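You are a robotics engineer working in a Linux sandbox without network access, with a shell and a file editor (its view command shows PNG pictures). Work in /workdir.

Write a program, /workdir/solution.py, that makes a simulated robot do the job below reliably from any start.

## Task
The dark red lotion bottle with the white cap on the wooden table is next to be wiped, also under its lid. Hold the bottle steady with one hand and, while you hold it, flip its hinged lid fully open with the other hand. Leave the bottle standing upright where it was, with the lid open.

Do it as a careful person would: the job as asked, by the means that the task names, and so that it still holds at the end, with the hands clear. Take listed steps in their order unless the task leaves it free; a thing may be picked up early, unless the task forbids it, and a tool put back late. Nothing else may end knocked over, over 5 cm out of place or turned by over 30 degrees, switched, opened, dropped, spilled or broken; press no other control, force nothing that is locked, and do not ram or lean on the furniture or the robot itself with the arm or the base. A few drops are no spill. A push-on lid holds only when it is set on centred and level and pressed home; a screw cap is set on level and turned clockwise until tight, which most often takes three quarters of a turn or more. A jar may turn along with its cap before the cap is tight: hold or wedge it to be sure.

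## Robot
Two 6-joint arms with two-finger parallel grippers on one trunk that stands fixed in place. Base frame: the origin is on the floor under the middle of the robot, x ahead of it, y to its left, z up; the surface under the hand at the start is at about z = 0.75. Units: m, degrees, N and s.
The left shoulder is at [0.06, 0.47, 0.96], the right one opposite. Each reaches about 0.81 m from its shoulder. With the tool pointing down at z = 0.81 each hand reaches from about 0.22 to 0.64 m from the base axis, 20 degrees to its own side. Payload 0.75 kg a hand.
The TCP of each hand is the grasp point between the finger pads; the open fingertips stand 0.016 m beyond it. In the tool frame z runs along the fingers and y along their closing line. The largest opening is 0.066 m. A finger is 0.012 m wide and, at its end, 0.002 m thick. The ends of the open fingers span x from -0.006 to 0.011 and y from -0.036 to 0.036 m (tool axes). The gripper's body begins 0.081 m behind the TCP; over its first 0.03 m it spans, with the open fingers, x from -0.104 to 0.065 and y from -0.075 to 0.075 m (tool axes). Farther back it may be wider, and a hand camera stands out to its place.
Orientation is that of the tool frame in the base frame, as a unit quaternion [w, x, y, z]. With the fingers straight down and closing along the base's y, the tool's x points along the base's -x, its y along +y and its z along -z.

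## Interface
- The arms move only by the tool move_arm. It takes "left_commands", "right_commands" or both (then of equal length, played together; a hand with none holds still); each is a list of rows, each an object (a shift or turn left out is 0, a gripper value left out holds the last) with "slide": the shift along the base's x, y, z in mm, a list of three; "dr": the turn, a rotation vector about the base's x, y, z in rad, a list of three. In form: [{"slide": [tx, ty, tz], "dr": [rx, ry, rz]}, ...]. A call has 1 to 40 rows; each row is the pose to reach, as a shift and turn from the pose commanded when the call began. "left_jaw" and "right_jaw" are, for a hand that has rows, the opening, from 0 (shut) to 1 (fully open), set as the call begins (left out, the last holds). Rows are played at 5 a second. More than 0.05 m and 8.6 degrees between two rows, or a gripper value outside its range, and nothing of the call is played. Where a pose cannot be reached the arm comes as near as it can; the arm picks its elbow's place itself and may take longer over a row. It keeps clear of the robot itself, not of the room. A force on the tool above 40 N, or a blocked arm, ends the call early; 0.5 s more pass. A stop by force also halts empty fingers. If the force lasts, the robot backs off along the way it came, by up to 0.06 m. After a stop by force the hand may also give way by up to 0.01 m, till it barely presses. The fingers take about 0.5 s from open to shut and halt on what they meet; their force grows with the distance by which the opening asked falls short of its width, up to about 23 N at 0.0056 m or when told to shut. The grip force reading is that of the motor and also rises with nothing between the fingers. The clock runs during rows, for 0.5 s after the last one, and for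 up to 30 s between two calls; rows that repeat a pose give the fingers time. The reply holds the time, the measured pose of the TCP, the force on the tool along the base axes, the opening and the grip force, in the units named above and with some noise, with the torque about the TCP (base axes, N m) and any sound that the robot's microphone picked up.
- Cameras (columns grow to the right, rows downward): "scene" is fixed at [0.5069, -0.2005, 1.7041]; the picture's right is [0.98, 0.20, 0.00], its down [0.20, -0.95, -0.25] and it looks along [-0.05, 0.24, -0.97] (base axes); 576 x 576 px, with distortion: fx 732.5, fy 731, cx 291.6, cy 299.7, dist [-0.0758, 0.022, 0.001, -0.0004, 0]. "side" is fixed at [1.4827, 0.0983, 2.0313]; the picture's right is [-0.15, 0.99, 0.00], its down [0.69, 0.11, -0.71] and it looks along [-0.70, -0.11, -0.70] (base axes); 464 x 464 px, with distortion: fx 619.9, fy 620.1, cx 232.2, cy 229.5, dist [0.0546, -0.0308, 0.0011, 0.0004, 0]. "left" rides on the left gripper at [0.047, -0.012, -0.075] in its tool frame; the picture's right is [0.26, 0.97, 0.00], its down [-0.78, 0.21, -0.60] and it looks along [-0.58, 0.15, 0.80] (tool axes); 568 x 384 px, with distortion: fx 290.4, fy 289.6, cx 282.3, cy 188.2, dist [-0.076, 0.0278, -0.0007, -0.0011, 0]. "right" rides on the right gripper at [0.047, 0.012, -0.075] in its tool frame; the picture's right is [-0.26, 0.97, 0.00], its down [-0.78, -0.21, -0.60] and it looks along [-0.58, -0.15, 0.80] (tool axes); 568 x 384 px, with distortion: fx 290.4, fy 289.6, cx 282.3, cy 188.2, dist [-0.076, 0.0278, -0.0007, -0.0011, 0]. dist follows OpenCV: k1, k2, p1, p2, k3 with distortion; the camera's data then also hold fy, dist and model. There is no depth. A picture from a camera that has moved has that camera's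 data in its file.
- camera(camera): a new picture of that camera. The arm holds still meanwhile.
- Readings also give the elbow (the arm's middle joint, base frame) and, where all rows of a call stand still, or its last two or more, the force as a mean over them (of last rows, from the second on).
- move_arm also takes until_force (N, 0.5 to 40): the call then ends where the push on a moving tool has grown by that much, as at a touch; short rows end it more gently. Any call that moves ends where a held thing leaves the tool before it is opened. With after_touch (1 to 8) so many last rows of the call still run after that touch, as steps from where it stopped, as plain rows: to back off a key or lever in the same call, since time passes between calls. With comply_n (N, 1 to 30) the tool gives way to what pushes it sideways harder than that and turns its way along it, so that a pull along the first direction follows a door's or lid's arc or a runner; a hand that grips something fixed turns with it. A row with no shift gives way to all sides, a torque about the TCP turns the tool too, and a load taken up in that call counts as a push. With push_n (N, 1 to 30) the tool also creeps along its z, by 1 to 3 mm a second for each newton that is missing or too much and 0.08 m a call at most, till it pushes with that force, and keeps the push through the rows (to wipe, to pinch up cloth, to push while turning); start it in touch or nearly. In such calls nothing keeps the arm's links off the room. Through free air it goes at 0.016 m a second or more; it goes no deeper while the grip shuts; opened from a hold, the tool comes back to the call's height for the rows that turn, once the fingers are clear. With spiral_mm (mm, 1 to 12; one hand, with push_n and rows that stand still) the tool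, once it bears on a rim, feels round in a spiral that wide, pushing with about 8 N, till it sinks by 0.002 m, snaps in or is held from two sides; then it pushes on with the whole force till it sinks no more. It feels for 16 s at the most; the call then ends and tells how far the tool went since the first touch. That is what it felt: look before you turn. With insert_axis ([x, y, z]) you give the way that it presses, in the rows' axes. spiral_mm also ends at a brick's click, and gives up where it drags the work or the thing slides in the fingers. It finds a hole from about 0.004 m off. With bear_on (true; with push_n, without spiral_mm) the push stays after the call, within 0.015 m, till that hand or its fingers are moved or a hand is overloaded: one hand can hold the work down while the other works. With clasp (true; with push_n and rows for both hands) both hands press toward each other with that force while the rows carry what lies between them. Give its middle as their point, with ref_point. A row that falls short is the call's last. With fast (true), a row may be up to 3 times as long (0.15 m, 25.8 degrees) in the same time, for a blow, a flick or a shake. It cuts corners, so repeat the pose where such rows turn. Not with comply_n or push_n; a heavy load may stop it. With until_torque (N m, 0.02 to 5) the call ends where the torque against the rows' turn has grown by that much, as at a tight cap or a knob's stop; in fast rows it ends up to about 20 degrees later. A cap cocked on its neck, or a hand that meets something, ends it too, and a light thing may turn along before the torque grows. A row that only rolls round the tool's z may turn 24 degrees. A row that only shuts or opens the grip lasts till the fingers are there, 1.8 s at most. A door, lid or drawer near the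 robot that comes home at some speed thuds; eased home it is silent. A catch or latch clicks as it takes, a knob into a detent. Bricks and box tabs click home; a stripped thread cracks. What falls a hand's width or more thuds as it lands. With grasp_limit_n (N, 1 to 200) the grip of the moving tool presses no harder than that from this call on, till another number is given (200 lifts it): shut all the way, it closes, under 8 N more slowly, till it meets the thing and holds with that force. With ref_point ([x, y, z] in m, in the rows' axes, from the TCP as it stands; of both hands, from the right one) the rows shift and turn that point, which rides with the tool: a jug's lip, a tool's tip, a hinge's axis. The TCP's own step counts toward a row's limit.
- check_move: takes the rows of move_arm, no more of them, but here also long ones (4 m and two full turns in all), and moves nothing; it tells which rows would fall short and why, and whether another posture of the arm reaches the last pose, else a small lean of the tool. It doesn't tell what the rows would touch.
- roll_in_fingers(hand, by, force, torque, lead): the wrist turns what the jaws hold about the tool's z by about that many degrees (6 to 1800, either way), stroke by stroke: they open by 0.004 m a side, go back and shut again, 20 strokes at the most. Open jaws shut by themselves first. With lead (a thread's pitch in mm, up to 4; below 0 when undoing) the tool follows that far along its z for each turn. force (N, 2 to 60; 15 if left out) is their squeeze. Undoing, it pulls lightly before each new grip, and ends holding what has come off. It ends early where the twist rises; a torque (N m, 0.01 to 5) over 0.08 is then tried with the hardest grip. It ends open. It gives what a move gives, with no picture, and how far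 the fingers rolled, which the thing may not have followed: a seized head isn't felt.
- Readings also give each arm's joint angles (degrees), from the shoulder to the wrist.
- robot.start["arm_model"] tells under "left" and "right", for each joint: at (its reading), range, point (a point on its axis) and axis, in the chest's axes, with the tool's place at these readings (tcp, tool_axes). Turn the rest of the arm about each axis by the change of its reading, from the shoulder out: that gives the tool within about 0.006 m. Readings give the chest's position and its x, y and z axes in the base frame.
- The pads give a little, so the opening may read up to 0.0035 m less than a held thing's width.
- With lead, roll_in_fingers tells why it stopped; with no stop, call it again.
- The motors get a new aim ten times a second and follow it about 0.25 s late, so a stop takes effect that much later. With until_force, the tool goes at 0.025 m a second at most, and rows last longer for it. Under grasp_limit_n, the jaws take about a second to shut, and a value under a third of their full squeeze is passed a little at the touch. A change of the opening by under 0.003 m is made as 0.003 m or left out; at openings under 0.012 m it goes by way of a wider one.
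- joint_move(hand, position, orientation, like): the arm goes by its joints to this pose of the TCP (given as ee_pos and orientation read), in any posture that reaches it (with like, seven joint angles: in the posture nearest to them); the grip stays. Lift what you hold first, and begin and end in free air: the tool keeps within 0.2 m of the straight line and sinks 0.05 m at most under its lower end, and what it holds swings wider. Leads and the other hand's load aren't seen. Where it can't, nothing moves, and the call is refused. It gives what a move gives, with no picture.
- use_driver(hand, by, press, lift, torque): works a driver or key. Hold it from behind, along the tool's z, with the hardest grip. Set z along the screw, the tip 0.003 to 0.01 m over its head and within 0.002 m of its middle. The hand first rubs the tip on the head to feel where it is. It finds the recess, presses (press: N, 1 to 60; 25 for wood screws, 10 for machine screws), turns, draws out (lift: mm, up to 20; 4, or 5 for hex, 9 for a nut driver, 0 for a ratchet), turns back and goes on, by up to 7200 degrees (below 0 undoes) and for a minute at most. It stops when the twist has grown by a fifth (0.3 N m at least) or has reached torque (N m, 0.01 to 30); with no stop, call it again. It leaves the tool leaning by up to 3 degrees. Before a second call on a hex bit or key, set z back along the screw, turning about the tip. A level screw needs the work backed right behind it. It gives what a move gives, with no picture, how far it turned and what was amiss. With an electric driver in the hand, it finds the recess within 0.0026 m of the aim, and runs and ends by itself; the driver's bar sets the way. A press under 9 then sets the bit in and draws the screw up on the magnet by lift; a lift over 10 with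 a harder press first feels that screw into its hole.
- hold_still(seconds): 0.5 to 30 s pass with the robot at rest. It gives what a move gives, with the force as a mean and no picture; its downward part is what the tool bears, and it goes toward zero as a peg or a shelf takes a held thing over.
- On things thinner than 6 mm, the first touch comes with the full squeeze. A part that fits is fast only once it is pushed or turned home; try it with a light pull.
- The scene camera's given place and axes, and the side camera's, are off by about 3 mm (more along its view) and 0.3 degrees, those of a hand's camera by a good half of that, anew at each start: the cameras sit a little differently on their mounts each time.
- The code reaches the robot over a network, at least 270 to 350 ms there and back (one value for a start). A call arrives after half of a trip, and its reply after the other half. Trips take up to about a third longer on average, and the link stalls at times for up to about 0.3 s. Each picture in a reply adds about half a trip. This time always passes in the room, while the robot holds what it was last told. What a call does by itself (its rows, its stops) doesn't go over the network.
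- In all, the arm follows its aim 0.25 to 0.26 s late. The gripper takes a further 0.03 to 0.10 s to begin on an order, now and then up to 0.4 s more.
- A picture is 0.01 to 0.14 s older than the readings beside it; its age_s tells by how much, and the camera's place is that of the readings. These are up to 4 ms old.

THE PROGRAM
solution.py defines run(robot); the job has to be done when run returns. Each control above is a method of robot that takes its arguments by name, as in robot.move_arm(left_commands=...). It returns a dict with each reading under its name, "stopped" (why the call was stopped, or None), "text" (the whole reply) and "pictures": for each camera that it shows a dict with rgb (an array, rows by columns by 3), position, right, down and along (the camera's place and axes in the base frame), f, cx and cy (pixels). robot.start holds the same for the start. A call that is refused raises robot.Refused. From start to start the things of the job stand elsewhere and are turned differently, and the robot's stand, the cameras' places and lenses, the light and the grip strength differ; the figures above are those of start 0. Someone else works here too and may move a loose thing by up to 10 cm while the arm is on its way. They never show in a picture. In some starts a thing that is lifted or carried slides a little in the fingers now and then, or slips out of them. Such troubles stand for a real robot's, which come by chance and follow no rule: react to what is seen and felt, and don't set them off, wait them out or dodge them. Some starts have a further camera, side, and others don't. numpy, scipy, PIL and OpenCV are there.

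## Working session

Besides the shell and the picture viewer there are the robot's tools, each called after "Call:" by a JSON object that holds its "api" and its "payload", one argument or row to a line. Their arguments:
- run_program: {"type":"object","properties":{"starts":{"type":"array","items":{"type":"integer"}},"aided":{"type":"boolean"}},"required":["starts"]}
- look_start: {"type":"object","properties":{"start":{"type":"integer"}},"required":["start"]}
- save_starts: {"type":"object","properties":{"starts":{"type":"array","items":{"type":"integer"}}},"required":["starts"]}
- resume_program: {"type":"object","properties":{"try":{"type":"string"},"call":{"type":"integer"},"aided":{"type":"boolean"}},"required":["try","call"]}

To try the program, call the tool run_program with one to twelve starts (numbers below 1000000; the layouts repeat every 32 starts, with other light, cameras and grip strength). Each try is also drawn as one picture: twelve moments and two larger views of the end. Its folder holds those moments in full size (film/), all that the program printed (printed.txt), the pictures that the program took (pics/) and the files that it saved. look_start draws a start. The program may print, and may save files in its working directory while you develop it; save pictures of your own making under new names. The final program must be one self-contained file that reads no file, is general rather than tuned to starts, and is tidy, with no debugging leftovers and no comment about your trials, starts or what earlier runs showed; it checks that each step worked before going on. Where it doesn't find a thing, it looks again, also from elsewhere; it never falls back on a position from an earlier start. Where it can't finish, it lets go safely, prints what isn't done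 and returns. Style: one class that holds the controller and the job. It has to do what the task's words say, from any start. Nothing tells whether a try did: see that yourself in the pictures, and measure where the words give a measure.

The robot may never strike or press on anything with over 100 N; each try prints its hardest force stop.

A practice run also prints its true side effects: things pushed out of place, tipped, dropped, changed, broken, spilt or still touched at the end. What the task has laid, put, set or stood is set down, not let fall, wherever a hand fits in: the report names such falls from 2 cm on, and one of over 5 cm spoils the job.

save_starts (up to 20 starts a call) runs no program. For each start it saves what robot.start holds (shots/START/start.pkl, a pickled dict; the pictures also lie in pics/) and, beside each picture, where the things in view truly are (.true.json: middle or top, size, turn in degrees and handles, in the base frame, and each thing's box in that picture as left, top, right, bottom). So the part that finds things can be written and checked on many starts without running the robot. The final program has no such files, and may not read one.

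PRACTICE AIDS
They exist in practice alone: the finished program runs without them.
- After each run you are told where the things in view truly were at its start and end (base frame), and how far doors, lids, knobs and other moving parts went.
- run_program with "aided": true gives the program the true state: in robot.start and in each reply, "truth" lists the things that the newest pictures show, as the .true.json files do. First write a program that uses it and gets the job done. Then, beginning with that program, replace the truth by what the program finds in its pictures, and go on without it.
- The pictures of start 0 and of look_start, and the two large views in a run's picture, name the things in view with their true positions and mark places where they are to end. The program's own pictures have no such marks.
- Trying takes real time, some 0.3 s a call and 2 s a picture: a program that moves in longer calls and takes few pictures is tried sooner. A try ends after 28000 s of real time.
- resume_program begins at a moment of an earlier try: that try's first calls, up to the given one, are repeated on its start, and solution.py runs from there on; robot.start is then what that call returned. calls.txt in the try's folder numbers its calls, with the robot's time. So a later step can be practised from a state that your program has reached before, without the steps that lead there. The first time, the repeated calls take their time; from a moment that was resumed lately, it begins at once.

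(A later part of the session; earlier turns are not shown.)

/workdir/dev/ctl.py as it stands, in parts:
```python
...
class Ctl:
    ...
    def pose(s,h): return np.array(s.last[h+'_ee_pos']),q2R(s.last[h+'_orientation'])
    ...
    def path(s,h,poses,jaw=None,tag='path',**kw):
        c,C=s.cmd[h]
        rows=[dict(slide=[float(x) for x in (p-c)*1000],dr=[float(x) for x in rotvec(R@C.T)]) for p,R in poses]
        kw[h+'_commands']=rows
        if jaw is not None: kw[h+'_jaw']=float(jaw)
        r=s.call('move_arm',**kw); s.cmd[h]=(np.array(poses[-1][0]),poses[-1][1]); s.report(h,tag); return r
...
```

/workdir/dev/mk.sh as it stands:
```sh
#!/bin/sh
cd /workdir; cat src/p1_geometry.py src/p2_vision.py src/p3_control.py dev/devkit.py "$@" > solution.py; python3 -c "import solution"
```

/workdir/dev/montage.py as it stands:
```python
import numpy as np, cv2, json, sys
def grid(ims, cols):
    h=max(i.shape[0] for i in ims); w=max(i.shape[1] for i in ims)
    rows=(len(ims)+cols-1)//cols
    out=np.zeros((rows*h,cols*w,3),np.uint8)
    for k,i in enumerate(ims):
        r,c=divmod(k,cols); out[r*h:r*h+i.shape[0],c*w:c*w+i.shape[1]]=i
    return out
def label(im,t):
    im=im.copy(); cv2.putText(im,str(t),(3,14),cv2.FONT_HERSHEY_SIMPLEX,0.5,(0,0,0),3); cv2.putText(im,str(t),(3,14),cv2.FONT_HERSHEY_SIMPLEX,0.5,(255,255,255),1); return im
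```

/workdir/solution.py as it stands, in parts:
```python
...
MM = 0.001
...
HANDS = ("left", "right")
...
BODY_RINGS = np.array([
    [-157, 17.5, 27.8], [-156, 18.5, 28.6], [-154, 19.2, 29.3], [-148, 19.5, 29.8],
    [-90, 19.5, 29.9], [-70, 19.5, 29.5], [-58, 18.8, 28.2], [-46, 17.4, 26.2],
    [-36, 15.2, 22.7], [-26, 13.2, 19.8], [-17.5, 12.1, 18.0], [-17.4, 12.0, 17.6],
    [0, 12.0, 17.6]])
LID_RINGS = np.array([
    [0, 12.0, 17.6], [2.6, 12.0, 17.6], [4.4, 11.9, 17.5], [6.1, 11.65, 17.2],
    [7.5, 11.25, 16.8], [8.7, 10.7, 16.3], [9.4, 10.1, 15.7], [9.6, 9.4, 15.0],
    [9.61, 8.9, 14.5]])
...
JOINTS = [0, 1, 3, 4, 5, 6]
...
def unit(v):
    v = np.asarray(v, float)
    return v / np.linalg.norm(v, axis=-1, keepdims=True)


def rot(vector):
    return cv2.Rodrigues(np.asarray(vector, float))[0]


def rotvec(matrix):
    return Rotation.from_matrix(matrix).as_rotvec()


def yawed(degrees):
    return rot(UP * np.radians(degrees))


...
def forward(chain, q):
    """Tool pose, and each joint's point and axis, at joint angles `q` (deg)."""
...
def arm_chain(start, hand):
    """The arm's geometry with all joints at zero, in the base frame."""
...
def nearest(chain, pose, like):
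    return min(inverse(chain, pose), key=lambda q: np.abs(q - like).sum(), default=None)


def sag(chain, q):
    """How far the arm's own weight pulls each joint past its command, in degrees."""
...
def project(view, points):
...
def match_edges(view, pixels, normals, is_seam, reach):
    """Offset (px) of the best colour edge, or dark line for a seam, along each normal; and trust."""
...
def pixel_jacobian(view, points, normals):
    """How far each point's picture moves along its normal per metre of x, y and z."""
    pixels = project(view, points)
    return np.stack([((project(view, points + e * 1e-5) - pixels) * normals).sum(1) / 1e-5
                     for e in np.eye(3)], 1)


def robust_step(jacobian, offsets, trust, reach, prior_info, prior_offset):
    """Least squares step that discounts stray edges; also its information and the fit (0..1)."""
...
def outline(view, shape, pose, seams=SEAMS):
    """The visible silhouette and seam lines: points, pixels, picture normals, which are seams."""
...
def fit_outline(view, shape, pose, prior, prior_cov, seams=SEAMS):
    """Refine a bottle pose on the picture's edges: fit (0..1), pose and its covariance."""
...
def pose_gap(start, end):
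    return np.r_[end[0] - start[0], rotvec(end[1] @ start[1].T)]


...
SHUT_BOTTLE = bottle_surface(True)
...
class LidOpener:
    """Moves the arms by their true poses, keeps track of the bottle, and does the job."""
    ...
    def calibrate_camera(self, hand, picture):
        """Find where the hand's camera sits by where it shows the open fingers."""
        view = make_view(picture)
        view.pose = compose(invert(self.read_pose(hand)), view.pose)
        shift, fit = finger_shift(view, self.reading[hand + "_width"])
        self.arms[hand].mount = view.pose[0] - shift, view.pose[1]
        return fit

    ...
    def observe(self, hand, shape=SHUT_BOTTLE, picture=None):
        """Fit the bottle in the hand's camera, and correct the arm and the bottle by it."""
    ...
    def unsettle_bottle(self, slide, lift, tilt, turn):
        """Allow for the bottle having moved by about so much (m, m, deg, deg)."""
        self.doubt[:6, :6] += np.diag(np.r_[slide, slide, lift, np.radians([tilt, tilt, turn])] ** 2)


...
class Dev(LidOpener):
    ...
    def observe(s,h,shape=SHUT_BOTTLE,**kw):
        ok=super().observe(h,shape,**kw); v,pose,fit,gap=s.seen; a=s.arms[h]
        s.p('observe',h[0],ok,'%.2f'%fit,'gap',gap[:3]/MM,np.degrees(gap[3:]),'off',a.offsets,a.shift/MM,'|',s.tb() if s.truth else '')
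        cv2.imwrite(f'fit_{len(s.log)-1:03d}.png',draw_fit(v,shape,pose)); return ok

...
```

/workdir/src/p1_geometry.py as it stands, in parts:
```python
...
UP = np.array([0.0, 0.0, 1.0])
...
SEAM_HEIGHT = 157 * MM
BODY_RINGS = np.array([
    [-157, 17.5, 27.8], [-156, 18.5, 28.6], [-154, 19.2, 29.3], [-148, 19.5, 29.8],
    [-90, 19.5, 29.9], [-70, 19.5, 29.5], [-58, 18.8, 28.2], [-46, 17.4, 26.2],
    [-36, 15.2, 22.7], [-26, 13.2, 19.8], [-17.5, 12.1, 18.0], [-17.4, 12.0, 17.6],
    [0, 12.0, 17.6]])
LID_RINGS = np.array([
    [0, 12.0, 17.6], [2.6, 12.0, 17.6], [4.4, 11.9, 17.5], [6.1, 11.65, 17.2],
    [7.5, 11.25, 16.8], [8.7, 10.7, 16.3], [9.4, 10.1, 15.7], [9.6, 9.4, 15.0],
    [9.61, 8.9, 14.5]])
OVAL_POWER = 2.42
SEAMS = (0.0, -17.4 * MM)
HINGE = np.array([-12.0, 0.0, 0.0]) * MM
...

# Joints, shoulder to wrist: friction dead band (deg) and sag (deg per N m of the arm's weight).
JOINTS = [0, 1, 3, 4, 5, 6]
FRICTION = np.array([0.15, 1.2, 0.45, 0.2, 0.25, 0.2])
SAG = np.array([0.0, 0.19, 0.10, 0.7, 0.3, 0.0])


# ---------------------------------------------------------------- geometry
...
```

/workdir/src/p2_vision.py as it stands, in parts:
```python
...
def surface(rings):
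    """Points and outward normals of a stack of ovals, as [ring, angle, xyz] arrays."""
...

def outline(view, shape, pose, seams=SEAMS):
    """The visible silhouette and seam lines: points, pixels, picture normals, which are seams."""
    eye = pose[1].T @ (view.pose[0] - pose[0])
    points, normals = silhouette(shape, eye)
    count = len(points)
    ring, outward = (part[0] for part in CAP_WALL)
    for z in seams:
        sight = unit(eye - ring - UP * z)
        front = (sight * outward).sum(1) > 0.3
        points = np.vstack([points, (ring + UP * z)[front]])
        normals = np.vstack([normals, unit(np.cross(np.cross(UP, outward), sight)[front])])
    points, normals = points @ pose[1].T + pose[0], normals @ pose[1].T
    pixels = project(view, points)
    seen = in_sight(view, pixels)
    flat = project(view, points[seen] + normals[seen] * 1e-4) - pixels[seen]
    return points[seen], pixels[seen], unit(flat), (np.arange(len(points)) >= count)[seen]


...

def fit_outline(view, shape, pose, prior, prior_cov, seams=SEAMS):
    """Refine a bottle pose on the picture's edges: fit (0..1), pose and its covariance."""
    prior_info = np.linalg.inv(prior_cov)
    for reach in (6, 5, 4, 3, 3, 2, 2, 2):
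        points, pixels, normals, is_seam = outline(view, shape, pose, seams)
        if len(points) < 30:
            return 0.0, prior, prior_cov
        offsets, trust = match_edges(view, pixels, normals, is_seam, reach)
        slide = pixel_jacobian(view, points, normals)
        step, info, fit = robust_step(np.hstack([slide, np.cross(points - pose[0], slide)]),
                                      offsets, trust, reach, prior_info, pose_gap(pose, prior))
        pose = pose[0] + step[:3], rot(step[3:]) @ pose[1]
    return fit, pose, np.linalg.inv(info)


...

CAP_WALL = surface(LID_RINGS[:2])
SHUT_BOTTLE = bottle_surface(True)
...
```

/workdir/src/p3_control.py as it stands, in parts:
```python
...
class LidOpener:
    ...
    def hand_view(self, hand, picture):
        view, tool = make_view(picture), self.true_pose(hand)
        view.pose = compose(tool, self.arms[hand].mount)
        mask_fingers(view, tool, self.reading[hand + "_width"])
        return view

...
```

```bash
cd /workdir && cat > dev/k2.py <<'EOF'
import sys,pickle; sys.path.insert(0,'.')
from solution import *
np.set_printoptions(precision=2,suppress=True,linewidth=170,floatmode='fixed',sign=' ')
for run in sys.argv[1:]:
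  log=pickle.load(open(run+'/log.pkl','rb'))
  st=log[0][2]
  for h in HANDS:
    ch=arm_chain(st,h); cmd=None; print(run,h)
    for c,kw,r in log[1:]:
        if c=='joint_move' and kw['hand']==h:
            w,x,y,z=kw['orientation']; cmd=(np.array(kw['position']),Rotation.from_quat([x,y,z,w]).as_matrix())
        elif c=='move_arm' and h+'_commands' in kw and cmd is not None:
            row=kw[h+'_commands'][-1]; cmd=(cmd[0]+np.array(row['slide'])*MM,rot(row['dr'])@cmd[1])
        else: continue
        if not('left_commands' in kw and 'right_commands' in kw): continue
        q=np.array(r[h+'_joint angles'])[JOINTS]; w,x,y,z=r[h+'_orientation']
        P=(np.array(r[h+'_ee_pos']),Rotation.from_quat([x,y,z,w]).as_matrix()); q=nearest(ch,P,q)
        qc=nearest(ch,cmd,q); _,pts,ax=forward(ch,q)
        tau=np.cross(ax,P[0]-pts)@np.array(r[h+'_mean force'])+ax@np.array(r[h+'_torque'])
        print('  e',q-qc-sag(ch,q),'tau',tau,'F',np.array(r[h+'_mean force']))
EOF
python3 dev/k2.py runs/009_start22 runs/009_start20
```

```text
runs/009_start22 left
  e [-0.03 -1.70 -0.56 -0.09 -0.83  0.15] tau [ 0.01 -5.23 -4.43  0.12 -1.37  0.06] F [ 5.32 -5.20  7.33]
  e [-0.02 -2.28 -0.73  0.02 -1.04  0.10] tau [-0.11 -7.73 -3.97  0.05 -2.73  0.02] F [-1.96  2.31 12.46]
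  e [ 0.01 -2.65 -0.86  0.15 -1.26  0.11] tau [-0.60 -9.33 -6.23  0.18 -2.66 -0.04] F [ 4.24 -2.56 14.52]
  e [ 0.02 -2.96 -0.97  0.24 -1.59  0.12] tau [ -0.12 -10.70  -5.78   0.11  -3.28  -0.01] F [-0.88  1.07 17.79]
  e [ 0.07 -3.33 -1.09  0.50 -1.71 -0.10] tau [ -0.35 -11.19  -6.39   0.15  -3.67   0.01] F [  0.02   0.86  17.83]
  e [ 0.04 -3.66 -1.16  0.40 -1.61 -0.41] tau [ -0.36 -12.97  -8.05   0.10  -3.89  -0.09] F [ 2.93 -1.81 20.55]
  e [-0.01 -4.00 -1.26  0.26 -1.85 -0.24] tau [ -0.14 -14.58  -8.19   0.11  -4.48   0.01] F [-0.06  0.53 23.87]
  e [-0.00 -4.39 -1.38  0.31 -1.91 -0.23] tau [ -0.54 -16.38  -9.14   0.18  -5.27  -0.03] F [-0.35  1.80 26.50]
  e [-0.04 -4.74 -1.50  0.22 -2.08  0.02] tau [ -0.50 -16.33  -9.53   0.18  -5.56  -0.02] F [  0.40   1.04  25.45]
runs/009_start22 right
  e [-0.20  1.07  0.49  0.01  0.14 -0.21] tau [-2.18  5.33  1.14 -0.32  2.92 -0.11] F [ 9.01  6.21 -9.92]
  e [-0.11  1.23  0.51 -0.15  0.24  0.11] tau [-1.37  5.72  2.31 -0.64  1.73  0.12] F [ 4.81  2.27 -9.87]
  e [-0.13  1.96  0.59 -0.67  0.37  0.73] tau [-0.27  8.25  4.65 -1.59  1.46  0.31] F [  0.39  -0.60 -13.19]
  e [-0.15  2.37  0.66 -1.20  0.49  1.33] tau [ 0.33  9.83  6.12 -2.07  1.46  0.51] F [ -2.37  -2.09 -15.16]
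  e [-0.15  2.68  0.83 -1.46  0.68  1.87] tau [-0.16 11.24  6.54 -2.12  2.28  0.55] F [ -0.51  -0.48 -17.56]
  e [ 0.01  3.06  0.87 -1.71  0.78  1.99] tau [-2.20 12.45  5.08 -1.65  4.00  0.49] F [ 10.48   6.81 -20.69]
  e [ 0.06  3.39  1.11 -1.82  1.02  1.88] tau [-0.96 13.79  7.07 -2.65  3.57  0.44] F [  4.26   2.68 -22.05]
  e [ 0.03  3.82  1.10 -2.20  1.05  2.22] tau [ 0.12 15.08  8.63 -3.24  3.04  0.58] F [  0.01   0.06 -23.59]
  e [ 0.07  4.19  1.23 -2.25  1.22  2.23] tau [ 0.37 15.91  9.21 -3.68  3.43  0.48] F [ -0.68   0.18 -24.75]
runs/009_start20 left
  e [ 0.01 -2.15 -0.62 -0.64 -0.60  0.03] tau [ 0.98 -6.02 -4.59 -0.82 -1.09  0.05] F [ 3.72 -6.03  7.97]
  e [-0.04 -2.67 -0.78 -1.14 -0.93  0.30] tau [ 0.57 -8.73 -5.84 -0.92 -1.81  0.05] F [ 3.22 -4.43 12.47]
  e [-0.01 -3.07 -0.85 -1.23 -1.12  0.16] tau [ 1.24 -9.24 -6.38 -1.07 -2.39  0.04] F [ 2.07 -5.35 12.37]
  e [ 0.07 -3.55 -0.87 -0.76 -1.17 -0.24] tau [  0.29 -10.18  -7.09  -1.21  -2.67  -0.11] F [ 4.20 -5.17 13.67]
  e [ 0.07 -3.91 -0.97 -0.95 -1.36  0.18] tau [  0.29 -13.51  -7.98  -1.16  -3.70   0.05] F [-0.09 -0.66 19.76]
  e [ 0.05 -4.29 -1.08 -1.22 -1.52  0.38] tau [  1.51 -14.06  -9.62  -1.55  -2.94   0.17] F [ 4.91 -8.36 19.67]
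  e [ 0.17 -4.36 -1.27 -0.63 -1.76  0.36] tau [  0.35 -14.87  -9.17  -1.30  -3.77   0.12] F [ 1.95 -2.89 21.56]
  e [ 0.10 -4.80 -1.30 -1.05 -1.79  0.60] tau [  0.22 -16.52  -9.35  -1.15  -4.29   0.18] F [-0.95  0.30 24.98]
  e [ 0.07 -5.14 -1.38 -1.33 -1.98  0.67] tau [  0.21 -17.99 -10.68  -1.32  -4.92   0.21] F [ 0.27 -1.29 26.27]
  e [ 0.15 -3.26 -0.68 -0.64 -1.09  0.32] tau [  0.71 -11.95  -6.81  -1.10  -3.25   0.01] F [-0.81 -0.63 17.86]
runs/009_start20 right
  e [-0.09  1.06 -0.21 -0.30  0.22  0.21] tau [-2.61  4.14 -0.08  0.22  3.20 -0.05] F [11.55  5.39 -8.52]
  e [-0.10  1.52  0.02 -0.51  0.42  0.33] tau [-2.87  6.25  0.76  0.03  3.87  0.12] F [ 13.24   6.40 -12.14]
  e [-0.04  2.04  0.47 -0.74  0.64  0.90] tau [-2.31  8.71  3.05 -0.85  3.70  0.39] F [  9.05   3.90 -15.67]
  e [ 0.03  2.60  0.53 -1.28  0.67  1.25] tau [ 0.60 10.11  5.74 -2.35  2.38  0.43] F [ -1.32   0.92 -17.14]
  e [ 0.09  2.87  0.70 -1.63  0.84  1.61] tau [-1.96 11.80  4.85 -1.84  3.90  0.43] F [  8.48   3.25 -21.08]
  e [ 0.09  3.16  0.78 -2.04  0.97  1.87] tau [-0.22 12.81  6.59 -2.68  3.21  0.59] F [  2.33   1.70 -22.02]
  e [ 0.21  3.53  0.81 -2.41  1.01  2.26] tau [ 2.40 13.46  8.83 -3.90  2.25  0.63] F [ -7.79  -0.82 -22.08]
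  e [ 0.22  3.91  0.79 -2.81  1.07  2.59] tau [-0.20 14.79  7.18 -3.11  4.16  0.64] F [  4.57   3.81 -25.54]
  e [ 0.25  4.21  0.93 -3.08  1.22  2.69] tau [ 1.02 16.11  8.87 -4.01  3.76  0.63] F [ -0.52   2.01 -27.41]
  e [ 0.12  0.88  0.29 -0.34  0.47  0.23] tau [-0.30  5.24  2.35 -1.03  1.72 -0.03] F [ 2.63  2.18 -9.20]
```

```bash
cd /workdir && cat > dev/replay.py <<'EOF'
"""Rebuild hand views from a run log, with free (prior-less) fits."""
import sys,pickle; sys.path.insert(0,'.'); sys.path.insert(0,'dev')
from solution import *
from montage import *
class Fake:
    def __init__(s,st): s.start=st
def views(run):
    log=pickle.load(open(run+'/log.pkl','rb')); st=log[0][2]; s=LidOpener(Fake(st))
    for h in HANDS: s.calibrate_camera(h,st['pictures'][h])
    truth={}
    for i,(c,kw,r) in enumerate(log):
        if 'left_ee_pos' in r: s.reading=r
        for x in r.get('truth') or []: truth[x['name']]=x
        if c=='camera' and kw['camera'] in HANDS:
            yield i,s,kw['camera'],r['pictures'][kw['camera']],dict(truth)
EOF
cat > dev/g1.py <<'EOF'
from replay import *
ims=[]
for run,idx in (('runs/008_start13',None),('runs/009_start20',None),('runs/009_start22',None)):
    first=True
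    for i,s,h,pic,tr in views(run):
        b=tr['dark red bottle']
        if s.reading[h+'_width']<.06 or i>26: continue
        if s.bottle is None: s.bottle=np.array([*b['centre'][:2],.907]),yawed(b['yaw']-90); s.unsettle_bottle(.001,.001,.1,.5)
        s.observe(h,picture=pic); v,pose,fit,gap=s.seen
        f2,p2,C=fit_outline(v,SHUT_BOTTLE,pose,pose,np.diag([.02]*3+[.1]*3)**2)
        d=np.linalg.norm(pose[0]-v.pose[0]); d2=np.linalg.norm(p2[0]-v.pose[0])
        print(run[-2:],i,h,'fit %.2f %.2f'%(fit,f2),'dist %.1f free %.1f'%(d/MM,d2/MM),'rot',np.degrees(pose[1].T@rotvec(p2[1]@pose[1].T)))
        if d<.135 and h=='right':
            sc=5;r=75;_,uv,n,seam=outline(v,SHUT_BOTTLE,pose); c=project(v,pose[0]+pose[1]@[0,0,-.012])
            A=np.float32([[-sc,0,r*sc+c[0]*sc],[0,-sc,r*sc+c[1]*sc]])
            im=cv2.warpAffine((255*(v.rgb[:,:,::-1]/255)**.7).astype(np.uint8),A,(2*r*sc,)*2,flags=cv2.INTER_CUBIC)
            for q in uv@A[:,:2].T+A[:,2]: cv2.circle(im,tuple(int(round(x*4)) for x in q),4,(0,255,0),-1,cv2.LINE_AA,2)
            last=label(im,f'{run[-2:]} {i}')
    ims.append(last)
cv2.imwrite('v/a.png',grid(ims[:2],2))
EOF
cd dev && cd .. && python3 dev/g1.py
```

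```text
13 5 left fit 0.80 0.81 dist 196.8 free 195.7 rot [-0.4  0.1  2.3]
13 7 left fit 0.73 0.78 dist 176.5 free 179.7 rot [ 1.0  0.5 -1.3]
13 10 left fit 0.66 0.67 dist 163.1 free 163.5 rot [ 0.1  0.1  0.2]
13 23 right fit 0.78 0.78 dist 181.3 free 181.0 rot [ 0.0  0.1  2.1]
13 25 right fit 0.74 0.77 dist 148.7 free 147.2 rot [-0.2 -0.4  6.6]Traceback (most recent call last):
  File "/workdir/dev/g1.py", line 19, in <module>
    ims.append(last)
               ^^^^
NameError: name 'last' is not defined. Did you mean: 'list'?
```

View /workdir/v/a.png

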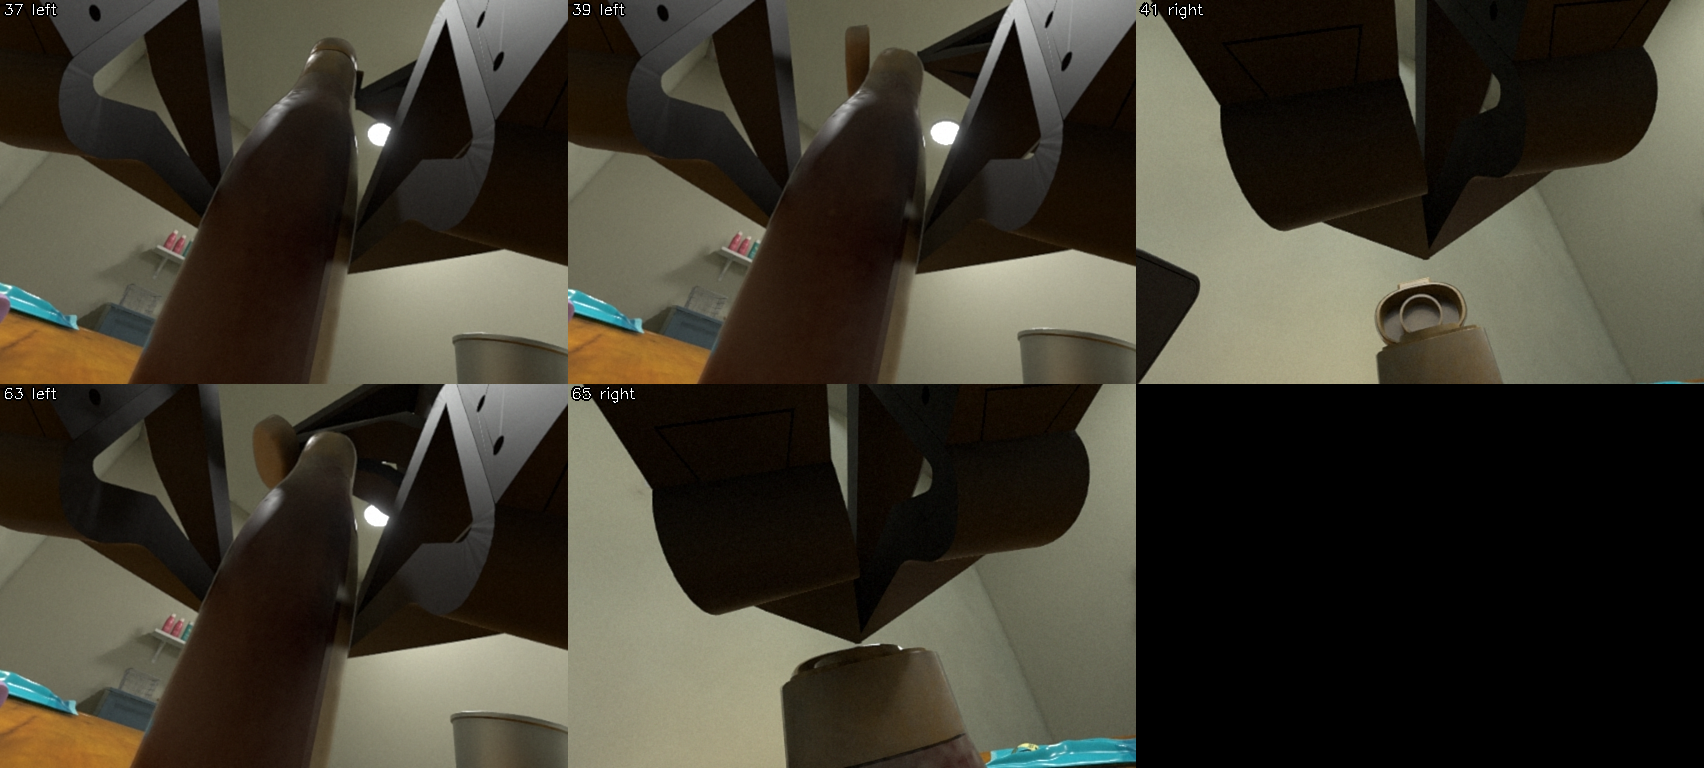

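```bash
cd /workdir && sed -i 's/d<.135/d<.16/' dev/g1.py && python3 dev/g1.py
```

```text
13 5 left fit 0.80 0.81 dist 196.8 free 195.7 rot [-0.4  0.1  2.3]
13 7 left fit 0.73 0.78 dist 176.5 free 179.7 rot [ 1.0  0.5 -1.3]
13 10 left fit 0.66 0.67 dist 163.1 free 163.5 rot [ 0.1  0.1  0.2]
13 23 right fit 0.78 0.78 dist 181.3 free 181.0 rot [ 0.0  0.1  2.1]
13 25 right fit 0.74 0.77 dist 148.7 free 147.2 rot [-0.2 -0.4  6.6]
20 6 left fit 0.82 0.82 dist 198.1 free 197.7 rot [-0.0 -0.0 -0.3]
20 8 left fit 0.81 0.81 dist 170.0 free 170.7 rot [ 0.1 -0.1  0.5]
20 10 left fit 0.74 0.74 dist 155.9 free 156.7 rot [-0.1  0.1  0.9]
20 19 right fit 0.81 0.82 dist 178.6 free 178.7 rot [-0.1 -0.2 -1.2]
20 21 right fit 0.72 0.81 dist 157.1 free 160.7 rot [-1.7 -3.0 -6.8]
20 23 right fit 0.71 0.73 dist 128.2 free 127.7 rot [ 0.2  0.7  0.6]
22 6 left fit 0.81 0.82 dist 198.7 free 198.7 rot [-0.0 -0.0  0.5]
22 8 left fit 0.77 0.80 dist 168.9 free 169.7 rot [-0.1  1.5 -0.5]
22 11 left fit 0.76 0.77 dist 156.9 free 157.8 rot [-0.2  0.8 -0.1]
22 20 right fit 0.81 0.84 dist 187.0 free 184.0 rot [-0.4 -0.3  3.3]
22 22 right fit 0.62 0.70 dist 153.3 free 158.1 rot [-0.4  0.0 -2.6]
22 24 right fit 0.69 0.69 dist 119.3 free 119.0 rot [-0.8 -0.1  1.5]
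```

View /workdir/v/a.png

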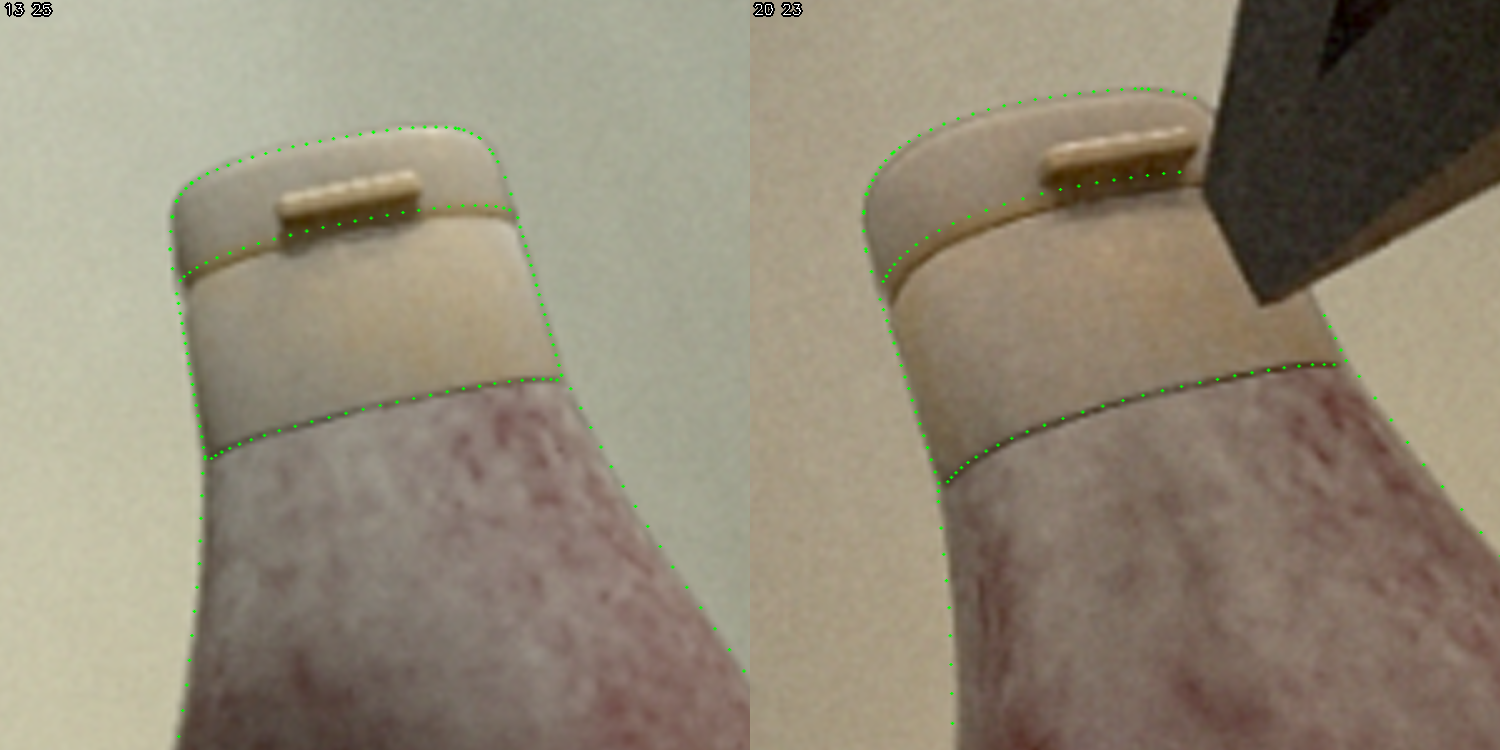

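```bash
cd /workdir && cat > dev/g2.py <<'EOF'
from replay import *
import glob
data=[]
for run in sorted(glob.glob('runs/00[5-9]*')):
    gripped=False
    for i,s,h,pic,tr in views(run):
        b=tr.get('dark red bottle'); l=tr.get("dark red bottle's flip lid",{'now':0})
        if b is None or abs(l['now'])>.15 or b['tilt']>1 or s.reading[h+'_width']<.03: continue
        if run[5:8]!='005' and i>27: break
        if s.bottle is None: s.bottle=np.array([*b['centre'][:2],.907]),yawed(b['yaw']-90); s.unsettle_bottle(.001,.001,.1,.5)
        if s.reading['left_width']<.06: s.unsettle_bottle(.001,.0005,.5,2)
        v=s.hand_view(h,pic); uv=project(v,s.bottle[0])
        if not(20<uv[0]<548 and 10<uv[1]<374): continue
        s.observe(h,picture=pic); v,pose,fit,gap=s.seen
        if fit>.52: data.append((run[5:],i,v,pose,fit))
    print(run,len(data),flush=True)
pickle.dump(data,open('dev/g2.pkl','wb'))
print(np.round([np.linalg.norm(d[3][0]-d[2].pose[0])*1000 for d in data]))
EOF
time python3 dev/g2.py
```

```text
runs/005_start13 42
runs/005_start22 80
runs/006_start13 88
runs/007_start13 96
runs/008_start13 102
runs/009_start20 112
runs/009_start22 121
runs/009_start23 130
[ 218.0  171.0  146.0  151.0  143.0  235.0  233.0  215.0  168.0  143.0  148.0  137.0  225.0  225.0  219.0  172.0  148.0  155.0  146.0  235.0  233.0  215.0  170.0  144.0
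  149.0  140.0  231.0  231.0  219.0  170.0  145.0  150.0  139.0  230.0  229.0  218.0  170.0  145.0  145.0  134.0  225.0  225.0  221.0  173.0  148.0  151.0  140.0  228.0
  231.0  222.0  170.0  147.0  150.0  231.0  230.0  217.0  169.0  144.0  145.0  134.0  223.0  225.0  216.0  168.0  142.0  149.0  138.0  229.0  230.0  205.0  157.0  132.0
  129.0  208.0  210.0  224.0  175.0  150.0  152.0  229.0  196.0  174.0  163.0  136.0  136.0  180.0  147.0  126.0  197.0  176.0  164.0  137.0  135.0  182.0  147.0  139.0
  197.0  177.0  163.0  135.0  181.0  148.0  198.0  170.0  156.0  137.0  138.0  179.0  158.0  132.0  139.0  125.0  199.0  169.0  157.0  136.0  134.0  187.0  153.0  119.0
  134.0  199.0  168.0  157.0  138.0  139.0  190.0  142.0  116.0  138.0]
real	0m33.439s
user	0m32.160s
sys	0m3.815s
```

```bash
cd /workdir && cat > dev/g3.py <<'EOF'
from replay import *
import solution as S
np.set_printoptions(precision=2)
data=[list(d) for d in pickle.load(open('dev/g2.pkl','rb'))]
ZB=np.array([-157,-150,-110,-85,-70,-60,-52,-46,-40,-34,-28,-22,-17.6,-17.2,-1.5])
ZL=LID_RINGS[:,0]
P=dict(d=np.interp(ZB,BODY_RINGS[:,0],BODY_RINGS[:,1]),w=np.interp(ZB,BODY_RINGS[:,0],BODY_RINGS[:,2]),lid=np.zeros(4),pb=np.array([2.42]),pc=np.array([2.42]),seam=np.array([-1.0]),bias=np.zeros(1))
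P['d'][0]=19.3;P['w'][0]=29.5
def surf(rings,pw):
    a=np.linspace(0,2*np.pi,72,endpoint=False); c,s=np.cos(a),np.sin(a)
    pts=[]
    for (z,d,w),n in zip(rings,pw):
        r=(abs(c)**n+abs(s)**n)**(-1/n); pts.append(np.column_stack([d*r*c,w*r*s,0*c+z]))
    pts=np.array(pts)*MM; ar=np.roll(pts,-1,1)-np.roll(pts,1,1); return pts,unit(np.cross(ar,np.gradient(pts,axis=0)))
H=np.r_[np.arange(-150,-70,4),np.linspace(-70,-18,27),np.linspace(-16.5,-2,14)]
def lidrings(P):
    L=LID_RINGS.copy(); L[:,1]+=P['lid'][0]; L[:,2]+=P['lid'][1]; L[:,0]*=1+P['lid'][2]/9.6; L[:,1:]-=P['lid'][3]*((12-LID_RINGS[:,1])/2)[:,None]; return L
def build(P):
    R=np.vstack([np.column_stack([H,np.interp(H,ZB,P['d']),np.interp(H,ZB,P['w'])]),lidrings(P)])
    pw=np.interp(R[:,0],[-46,-18],[P['pb'][0],P['pc'][0]])
    return surf(R,pw),surf(np.array([[0,P['d'][-1],P['w'][-1]],[1,P['d'][-1],P['w'][-1]]]),[P['pc'][0]]*2)
keys=[(k,i) for k in P for i in range(len(P[k]))]
def vec(P): return np.concatenate([P[k] for k in P])
x0=vec(P)
def unvec(x):
    Q={};j=0
    for k in P: Q[k]=x[j:j+len(P[k])].copy(); j+=len(P[k])
    return Q
from scipy.spatial import cKDTree
for it in range(7):
    sh,wall=build(P); S.CAP_WALL=wall; seams=(P['seam'][0]*MM,-17.4*MM)
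    x=vec(P); D=[];DW=[]
    for j in range(len(x)):
        y=x.copy(); y[j]+=.01; s2,w2=build(unvec(y)); D.append((s2[0]-sh[0]).reshape(-1,3)/.01); DW.append((w2[0][0]-wall[0][0])/.01)
    D=np.array(D);DW=np.array(DW); tree=cKDTree(sh[0].reshape(-1,3)); tw=cKDTree(wall[0][0][:,:2])
    A=np.zeros((len(x),)*2); b=np.zeros(len(x)); fits=[]; dist=[]
    for d in data:
        v,pose=d[2],d[3]
        if it==0: d.append(pose)
        for reach in (3,2):
            pts,px,n,seam=outline(v,sh,pose,seams)
            off,tr=match_edges(v,px,n,seam,reach); off=off-P['bias'][0]*~seam
            sl=pixel_jacobian(v,pts,n); Jp=np.hstack([sl,np.cross(pts-pose[0],sl)])
            info=np.diag(1/np.array([.02]*3+[.02]*2+[.04])**2)
            step,_,fit=robust_step(Jp,off,tr,reach,info,pose_gap(pose,d[5]))
            loc=(pts-pose[0])@pose[1]; slb=sl@pose[1]; res=off-Jp@step
            pose=pose[0]+step[:3],rot(step[3:])@pose[1]
        d[3]=pose; fits.append(fit); dist.append(np.linalg.norm(pose[0]-v.pose[0])/np.linalg.norm(d[5][0]-v.pose[0]))
        Js=np.einsum('jnk,nk->nj',D[:,tree.query(loc)[1]],slb)
        Js[seam]=np.einsum('jnk,nk->nj',DW[:,tw.query(loc[seam,:2])[1]],slb[seam])
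        Js[:,keys.index(('seam',0))]=slb[:,2]*MM*(seam&(loc[:,2]>-.008)); Js[:,-1]=~seam
        w=tr/(1+(res/.6)**2)/.7**2
        Hpp=Jp.T@(Jp*w[:,None])+info; Hps=Jp.T@(Js*w[:,None])
        A+=Js.T@(Js*w[:,None])-Hps.T@np.linalg.solve(Hpp,Hps); b+=Js.T@(w*res)
    A/=10;b/=10
    sg=np.ones(len(x))*1.5
    for k in 'dw':
        for i in (0,1,2): sg[keys.index((k,i))]=.03
    x0[keys.index(('w',2))]=x0[keys.index(('w',1))]=30; x0[keys.index(('d',2))]=x0[keys.index(('d',1))]=19.6
    x=x+1.5*np.linalg.solve(A+np.diag(sg**-2),b+(x0-x)/sg**2); P=unvec(x)
    print(it,'fit %.3f low %.3f'%(np.mean(fits),np.percentile(fits,10)),'dist %.4f'%np.mean(dist),flush=True)
print(np.column_stack([ZB,P['d'],P['w']])); print({k:P[k] for k in P if k not in 'dw'}); print(lidrings(P))
EOF
time python3 dev/g3.py
```

```text
0 fit 0.729 low 0.588 dist 0.9988
1 fit 0.790 low 0.641 dist 1.0068
2 fit 0.795 low 0.648 dist 1.0001
3 fit 0.798 low 0.653 dist 1.0064
4 fit 0.798 low 0.660 dist 1.0047
5 fit 0.799 low 0.662 dist 1.0085
6 fit 0.799 low 0.666 dist 1.0068
[[-157.00   19.30   29.50]
 [-150.00   19.60   30.00]
 [-110.00   19.60   30.00]
 [ -85.00   19.65   29.92]
 [ -70.00   19.68   29.46]
 [ -60.00   19.26   28.50]
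 [ -52.00   18.36   27.35]
 [ -46.00   17.44   26.16]
 [ -40.00   16.02   24.12]
 [ -34.00   14.59   21.93]
 [ -28.00   13.36   20.18]
 [ -22.00   12.51   18.87]
 [ -17.60   12.07   18.09]
 [ -17.20   11.98   18.03]
 [  -1.50   11.59   17.22]]
{'lid': array([-0.34, -0.36, -0.12, -0.95]), 'pb': array([ 2.49]), 'pc': array([ 2.45]), 'seam': array([ 0.04]), 'bias': array([ 0.26])}
[[  0.00  11.66  17.24]
 [  2.57  11.66  17.24]
 [  4.35  11.61  17.19]
 [  6.03  11.48  17.01]
 [  7.41  11.27  16.80]
 [  8.59  10.98  16.56]
 [  9.29  10.67  16.24]
 [  9.48  10.30  15.88]
 [  9.49  10.04  15.61]]
real	0m5.283s
user	0m5.208s
sys	0m0.276s
```

```bash
cd /workdir && python3 - <<'EOF'
s=open('src/p1_geometry.py').read()
a=s.index('BODY_RINGS = '); b=s.index('HINGE = ')
s=s[:a]+'''BODY_RINGS = np.array([
    [-157, 17.5, 27.8], [-156, 18.5, 28.6], [-154, 19.3, 29.5], [-148, 19.7, 30.1],
    [-85, 19.75, 30.05], [-70, 19.8, 29.6], [-60, 19.4, 28.6], [-52, 18.5, 27.5],
    [-46, 17.6, 26.3], [-40, 16.15, 24.25], [-34, 14.7, 22.05], [-28, 13.5, 20.3],
    [-22, 12.65, 19.0], [-17.4, 12.15, 18.2], [0, 11.75, 17.3]])
LID_RINGS = np.array([
    [0, 11.8, 17.4], [2.6, 11.8, 17.4], [4.4, 11.75, 17.3], [6.1, 11.6, 17.15],
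    [7.5, 11.4, 16.9], [8.7, 11.1, 16.7], [9.4, 10.8, 16.35], [9.6, 10.4, 16.0],
    [9.61, 10.1, 15.7]])
OVAL_POWER = 2.47
'''+s[b:]
s=s.replace('''# Joints, shoulder to wrist: friction dead band (deg) and sag (deg per N m of the arm's weight).''','''# Joints, shoulder to wrist: friction dead band (deg), and how far they yield (deg per N m) to
# the arm's own weight and to a load on the tool.''')
s=s.replace('''SAG = np.array([0.0, 0.19, 0.10, 0.7, 0.3, 0.0])
''','''SAG = np.array([0.0, 0.19, 0.10, 0.7, 0.3, 0.0])
GIVE = np.array([0.25, 0.27, 0.14, 0.7, 0.38, 3.8])
''')
open('src/p1_geometry.py','w').write(s)
s=open('src/p2_vision.py').read()
s=s.replace("def outline(view, shape, pose, seams=SEAMS):","def outline(view, shape, pose):")
s=s.replace('''    ring, outward = (part[0] for part in CAP_WALL)
    for z in seams:
        sight = unit(eye - ring - UP * z)
        front = (sight * outward).sum(1) > 0.3
        points = np.vstack([points, (ring + UP * z)[front]])''','''    for ring, outward in zip(*SEAMS):
        sight = unit(eye - ring)
        front = (sight * outward).sum(1) > 0.3
        points = np.vstack([points, ring[front]])''')
s=s.replace("prior, prior_cov, seams=SEAMS):","prior, prior_cov):").replace("outline(view, shape, pose, seams)","outline(view, shape, pose)")
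s=s.replace("CAP_WALL = surface(LID_RINGS[:2])","SEAMS = surface(BODY_RINGS[-2:])")
open('src/p2_vision.py','w').write(s)
EOF
dev/mk.sh && cat > dev/g4.py <<'EOF'
from replay import *
import solution as S
data=pickle.load(open('dev/g2.pkl','rb'))[::2]
base=BODY_RINGS[-2:].copy()
for d in ([0,0,0,0],[.3,0,0,0],[-.3,0,0,0],[0,.3,0,0],[0,-.3,0,0],[0,0,-.3,0],[0,0,0,-.3],[0,-.3,0,-.3]):
    r=base.copy(); r[:,0]+=d[:2]; r[:,1:]+=np.array(d[2:])[:,None]; S.SEAMS=surface(r); F=[];D=[]
    for _,_,v,pose,_ in data:
        f,p,C=fit_outline(v,SHUT_BOTTLE,pose,pose,np.diag([.02]*3+[.02]*2+[.04])**2); F.append(f); D.append(np.linalg.norm(p[0]-v.pose[0])/np.linalg.norm(pose[0]-v.pose[0]))
    print(d,'%.3f %.3f %.4f'%(np.mean(F),np.percentile(F,10),np.mean(D)))
EOF
python3 dev/g4.py; python3 -c "
import pickle
from solution import *
st=pickle.load(open('shots/13/start.pkl','rb')); print(arm_chain(st,'left').limits)"
```

```text
[0, 0, 0, 0] 0.798 0.677 1.0099
[0.3, 0, 0, 0] 0.796 0.680 1.0053
[-0.3, 0, 0, 0] 0.795 0.678 1.0148
[0, 0.3, 0, 0] 0.792 0.664 1.0111
[0, -0.3, 0, 0] 0.796 0.699 1.0092
[0, 0, -0.3, 0] 0.801 0.672 1.0094
[0, 0, 0, -0.3] 0.805 0.705 1.0101
[0, -0.3, 0, -0.3] 0.800 0.707 1.0094
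[[-175.0  175.0]
 [-104.0   70.0]
 [   2.0  178.0]
 [-175.0  175.0]
 [-105.0  126.0]
 [-175.0  175.0]]
```

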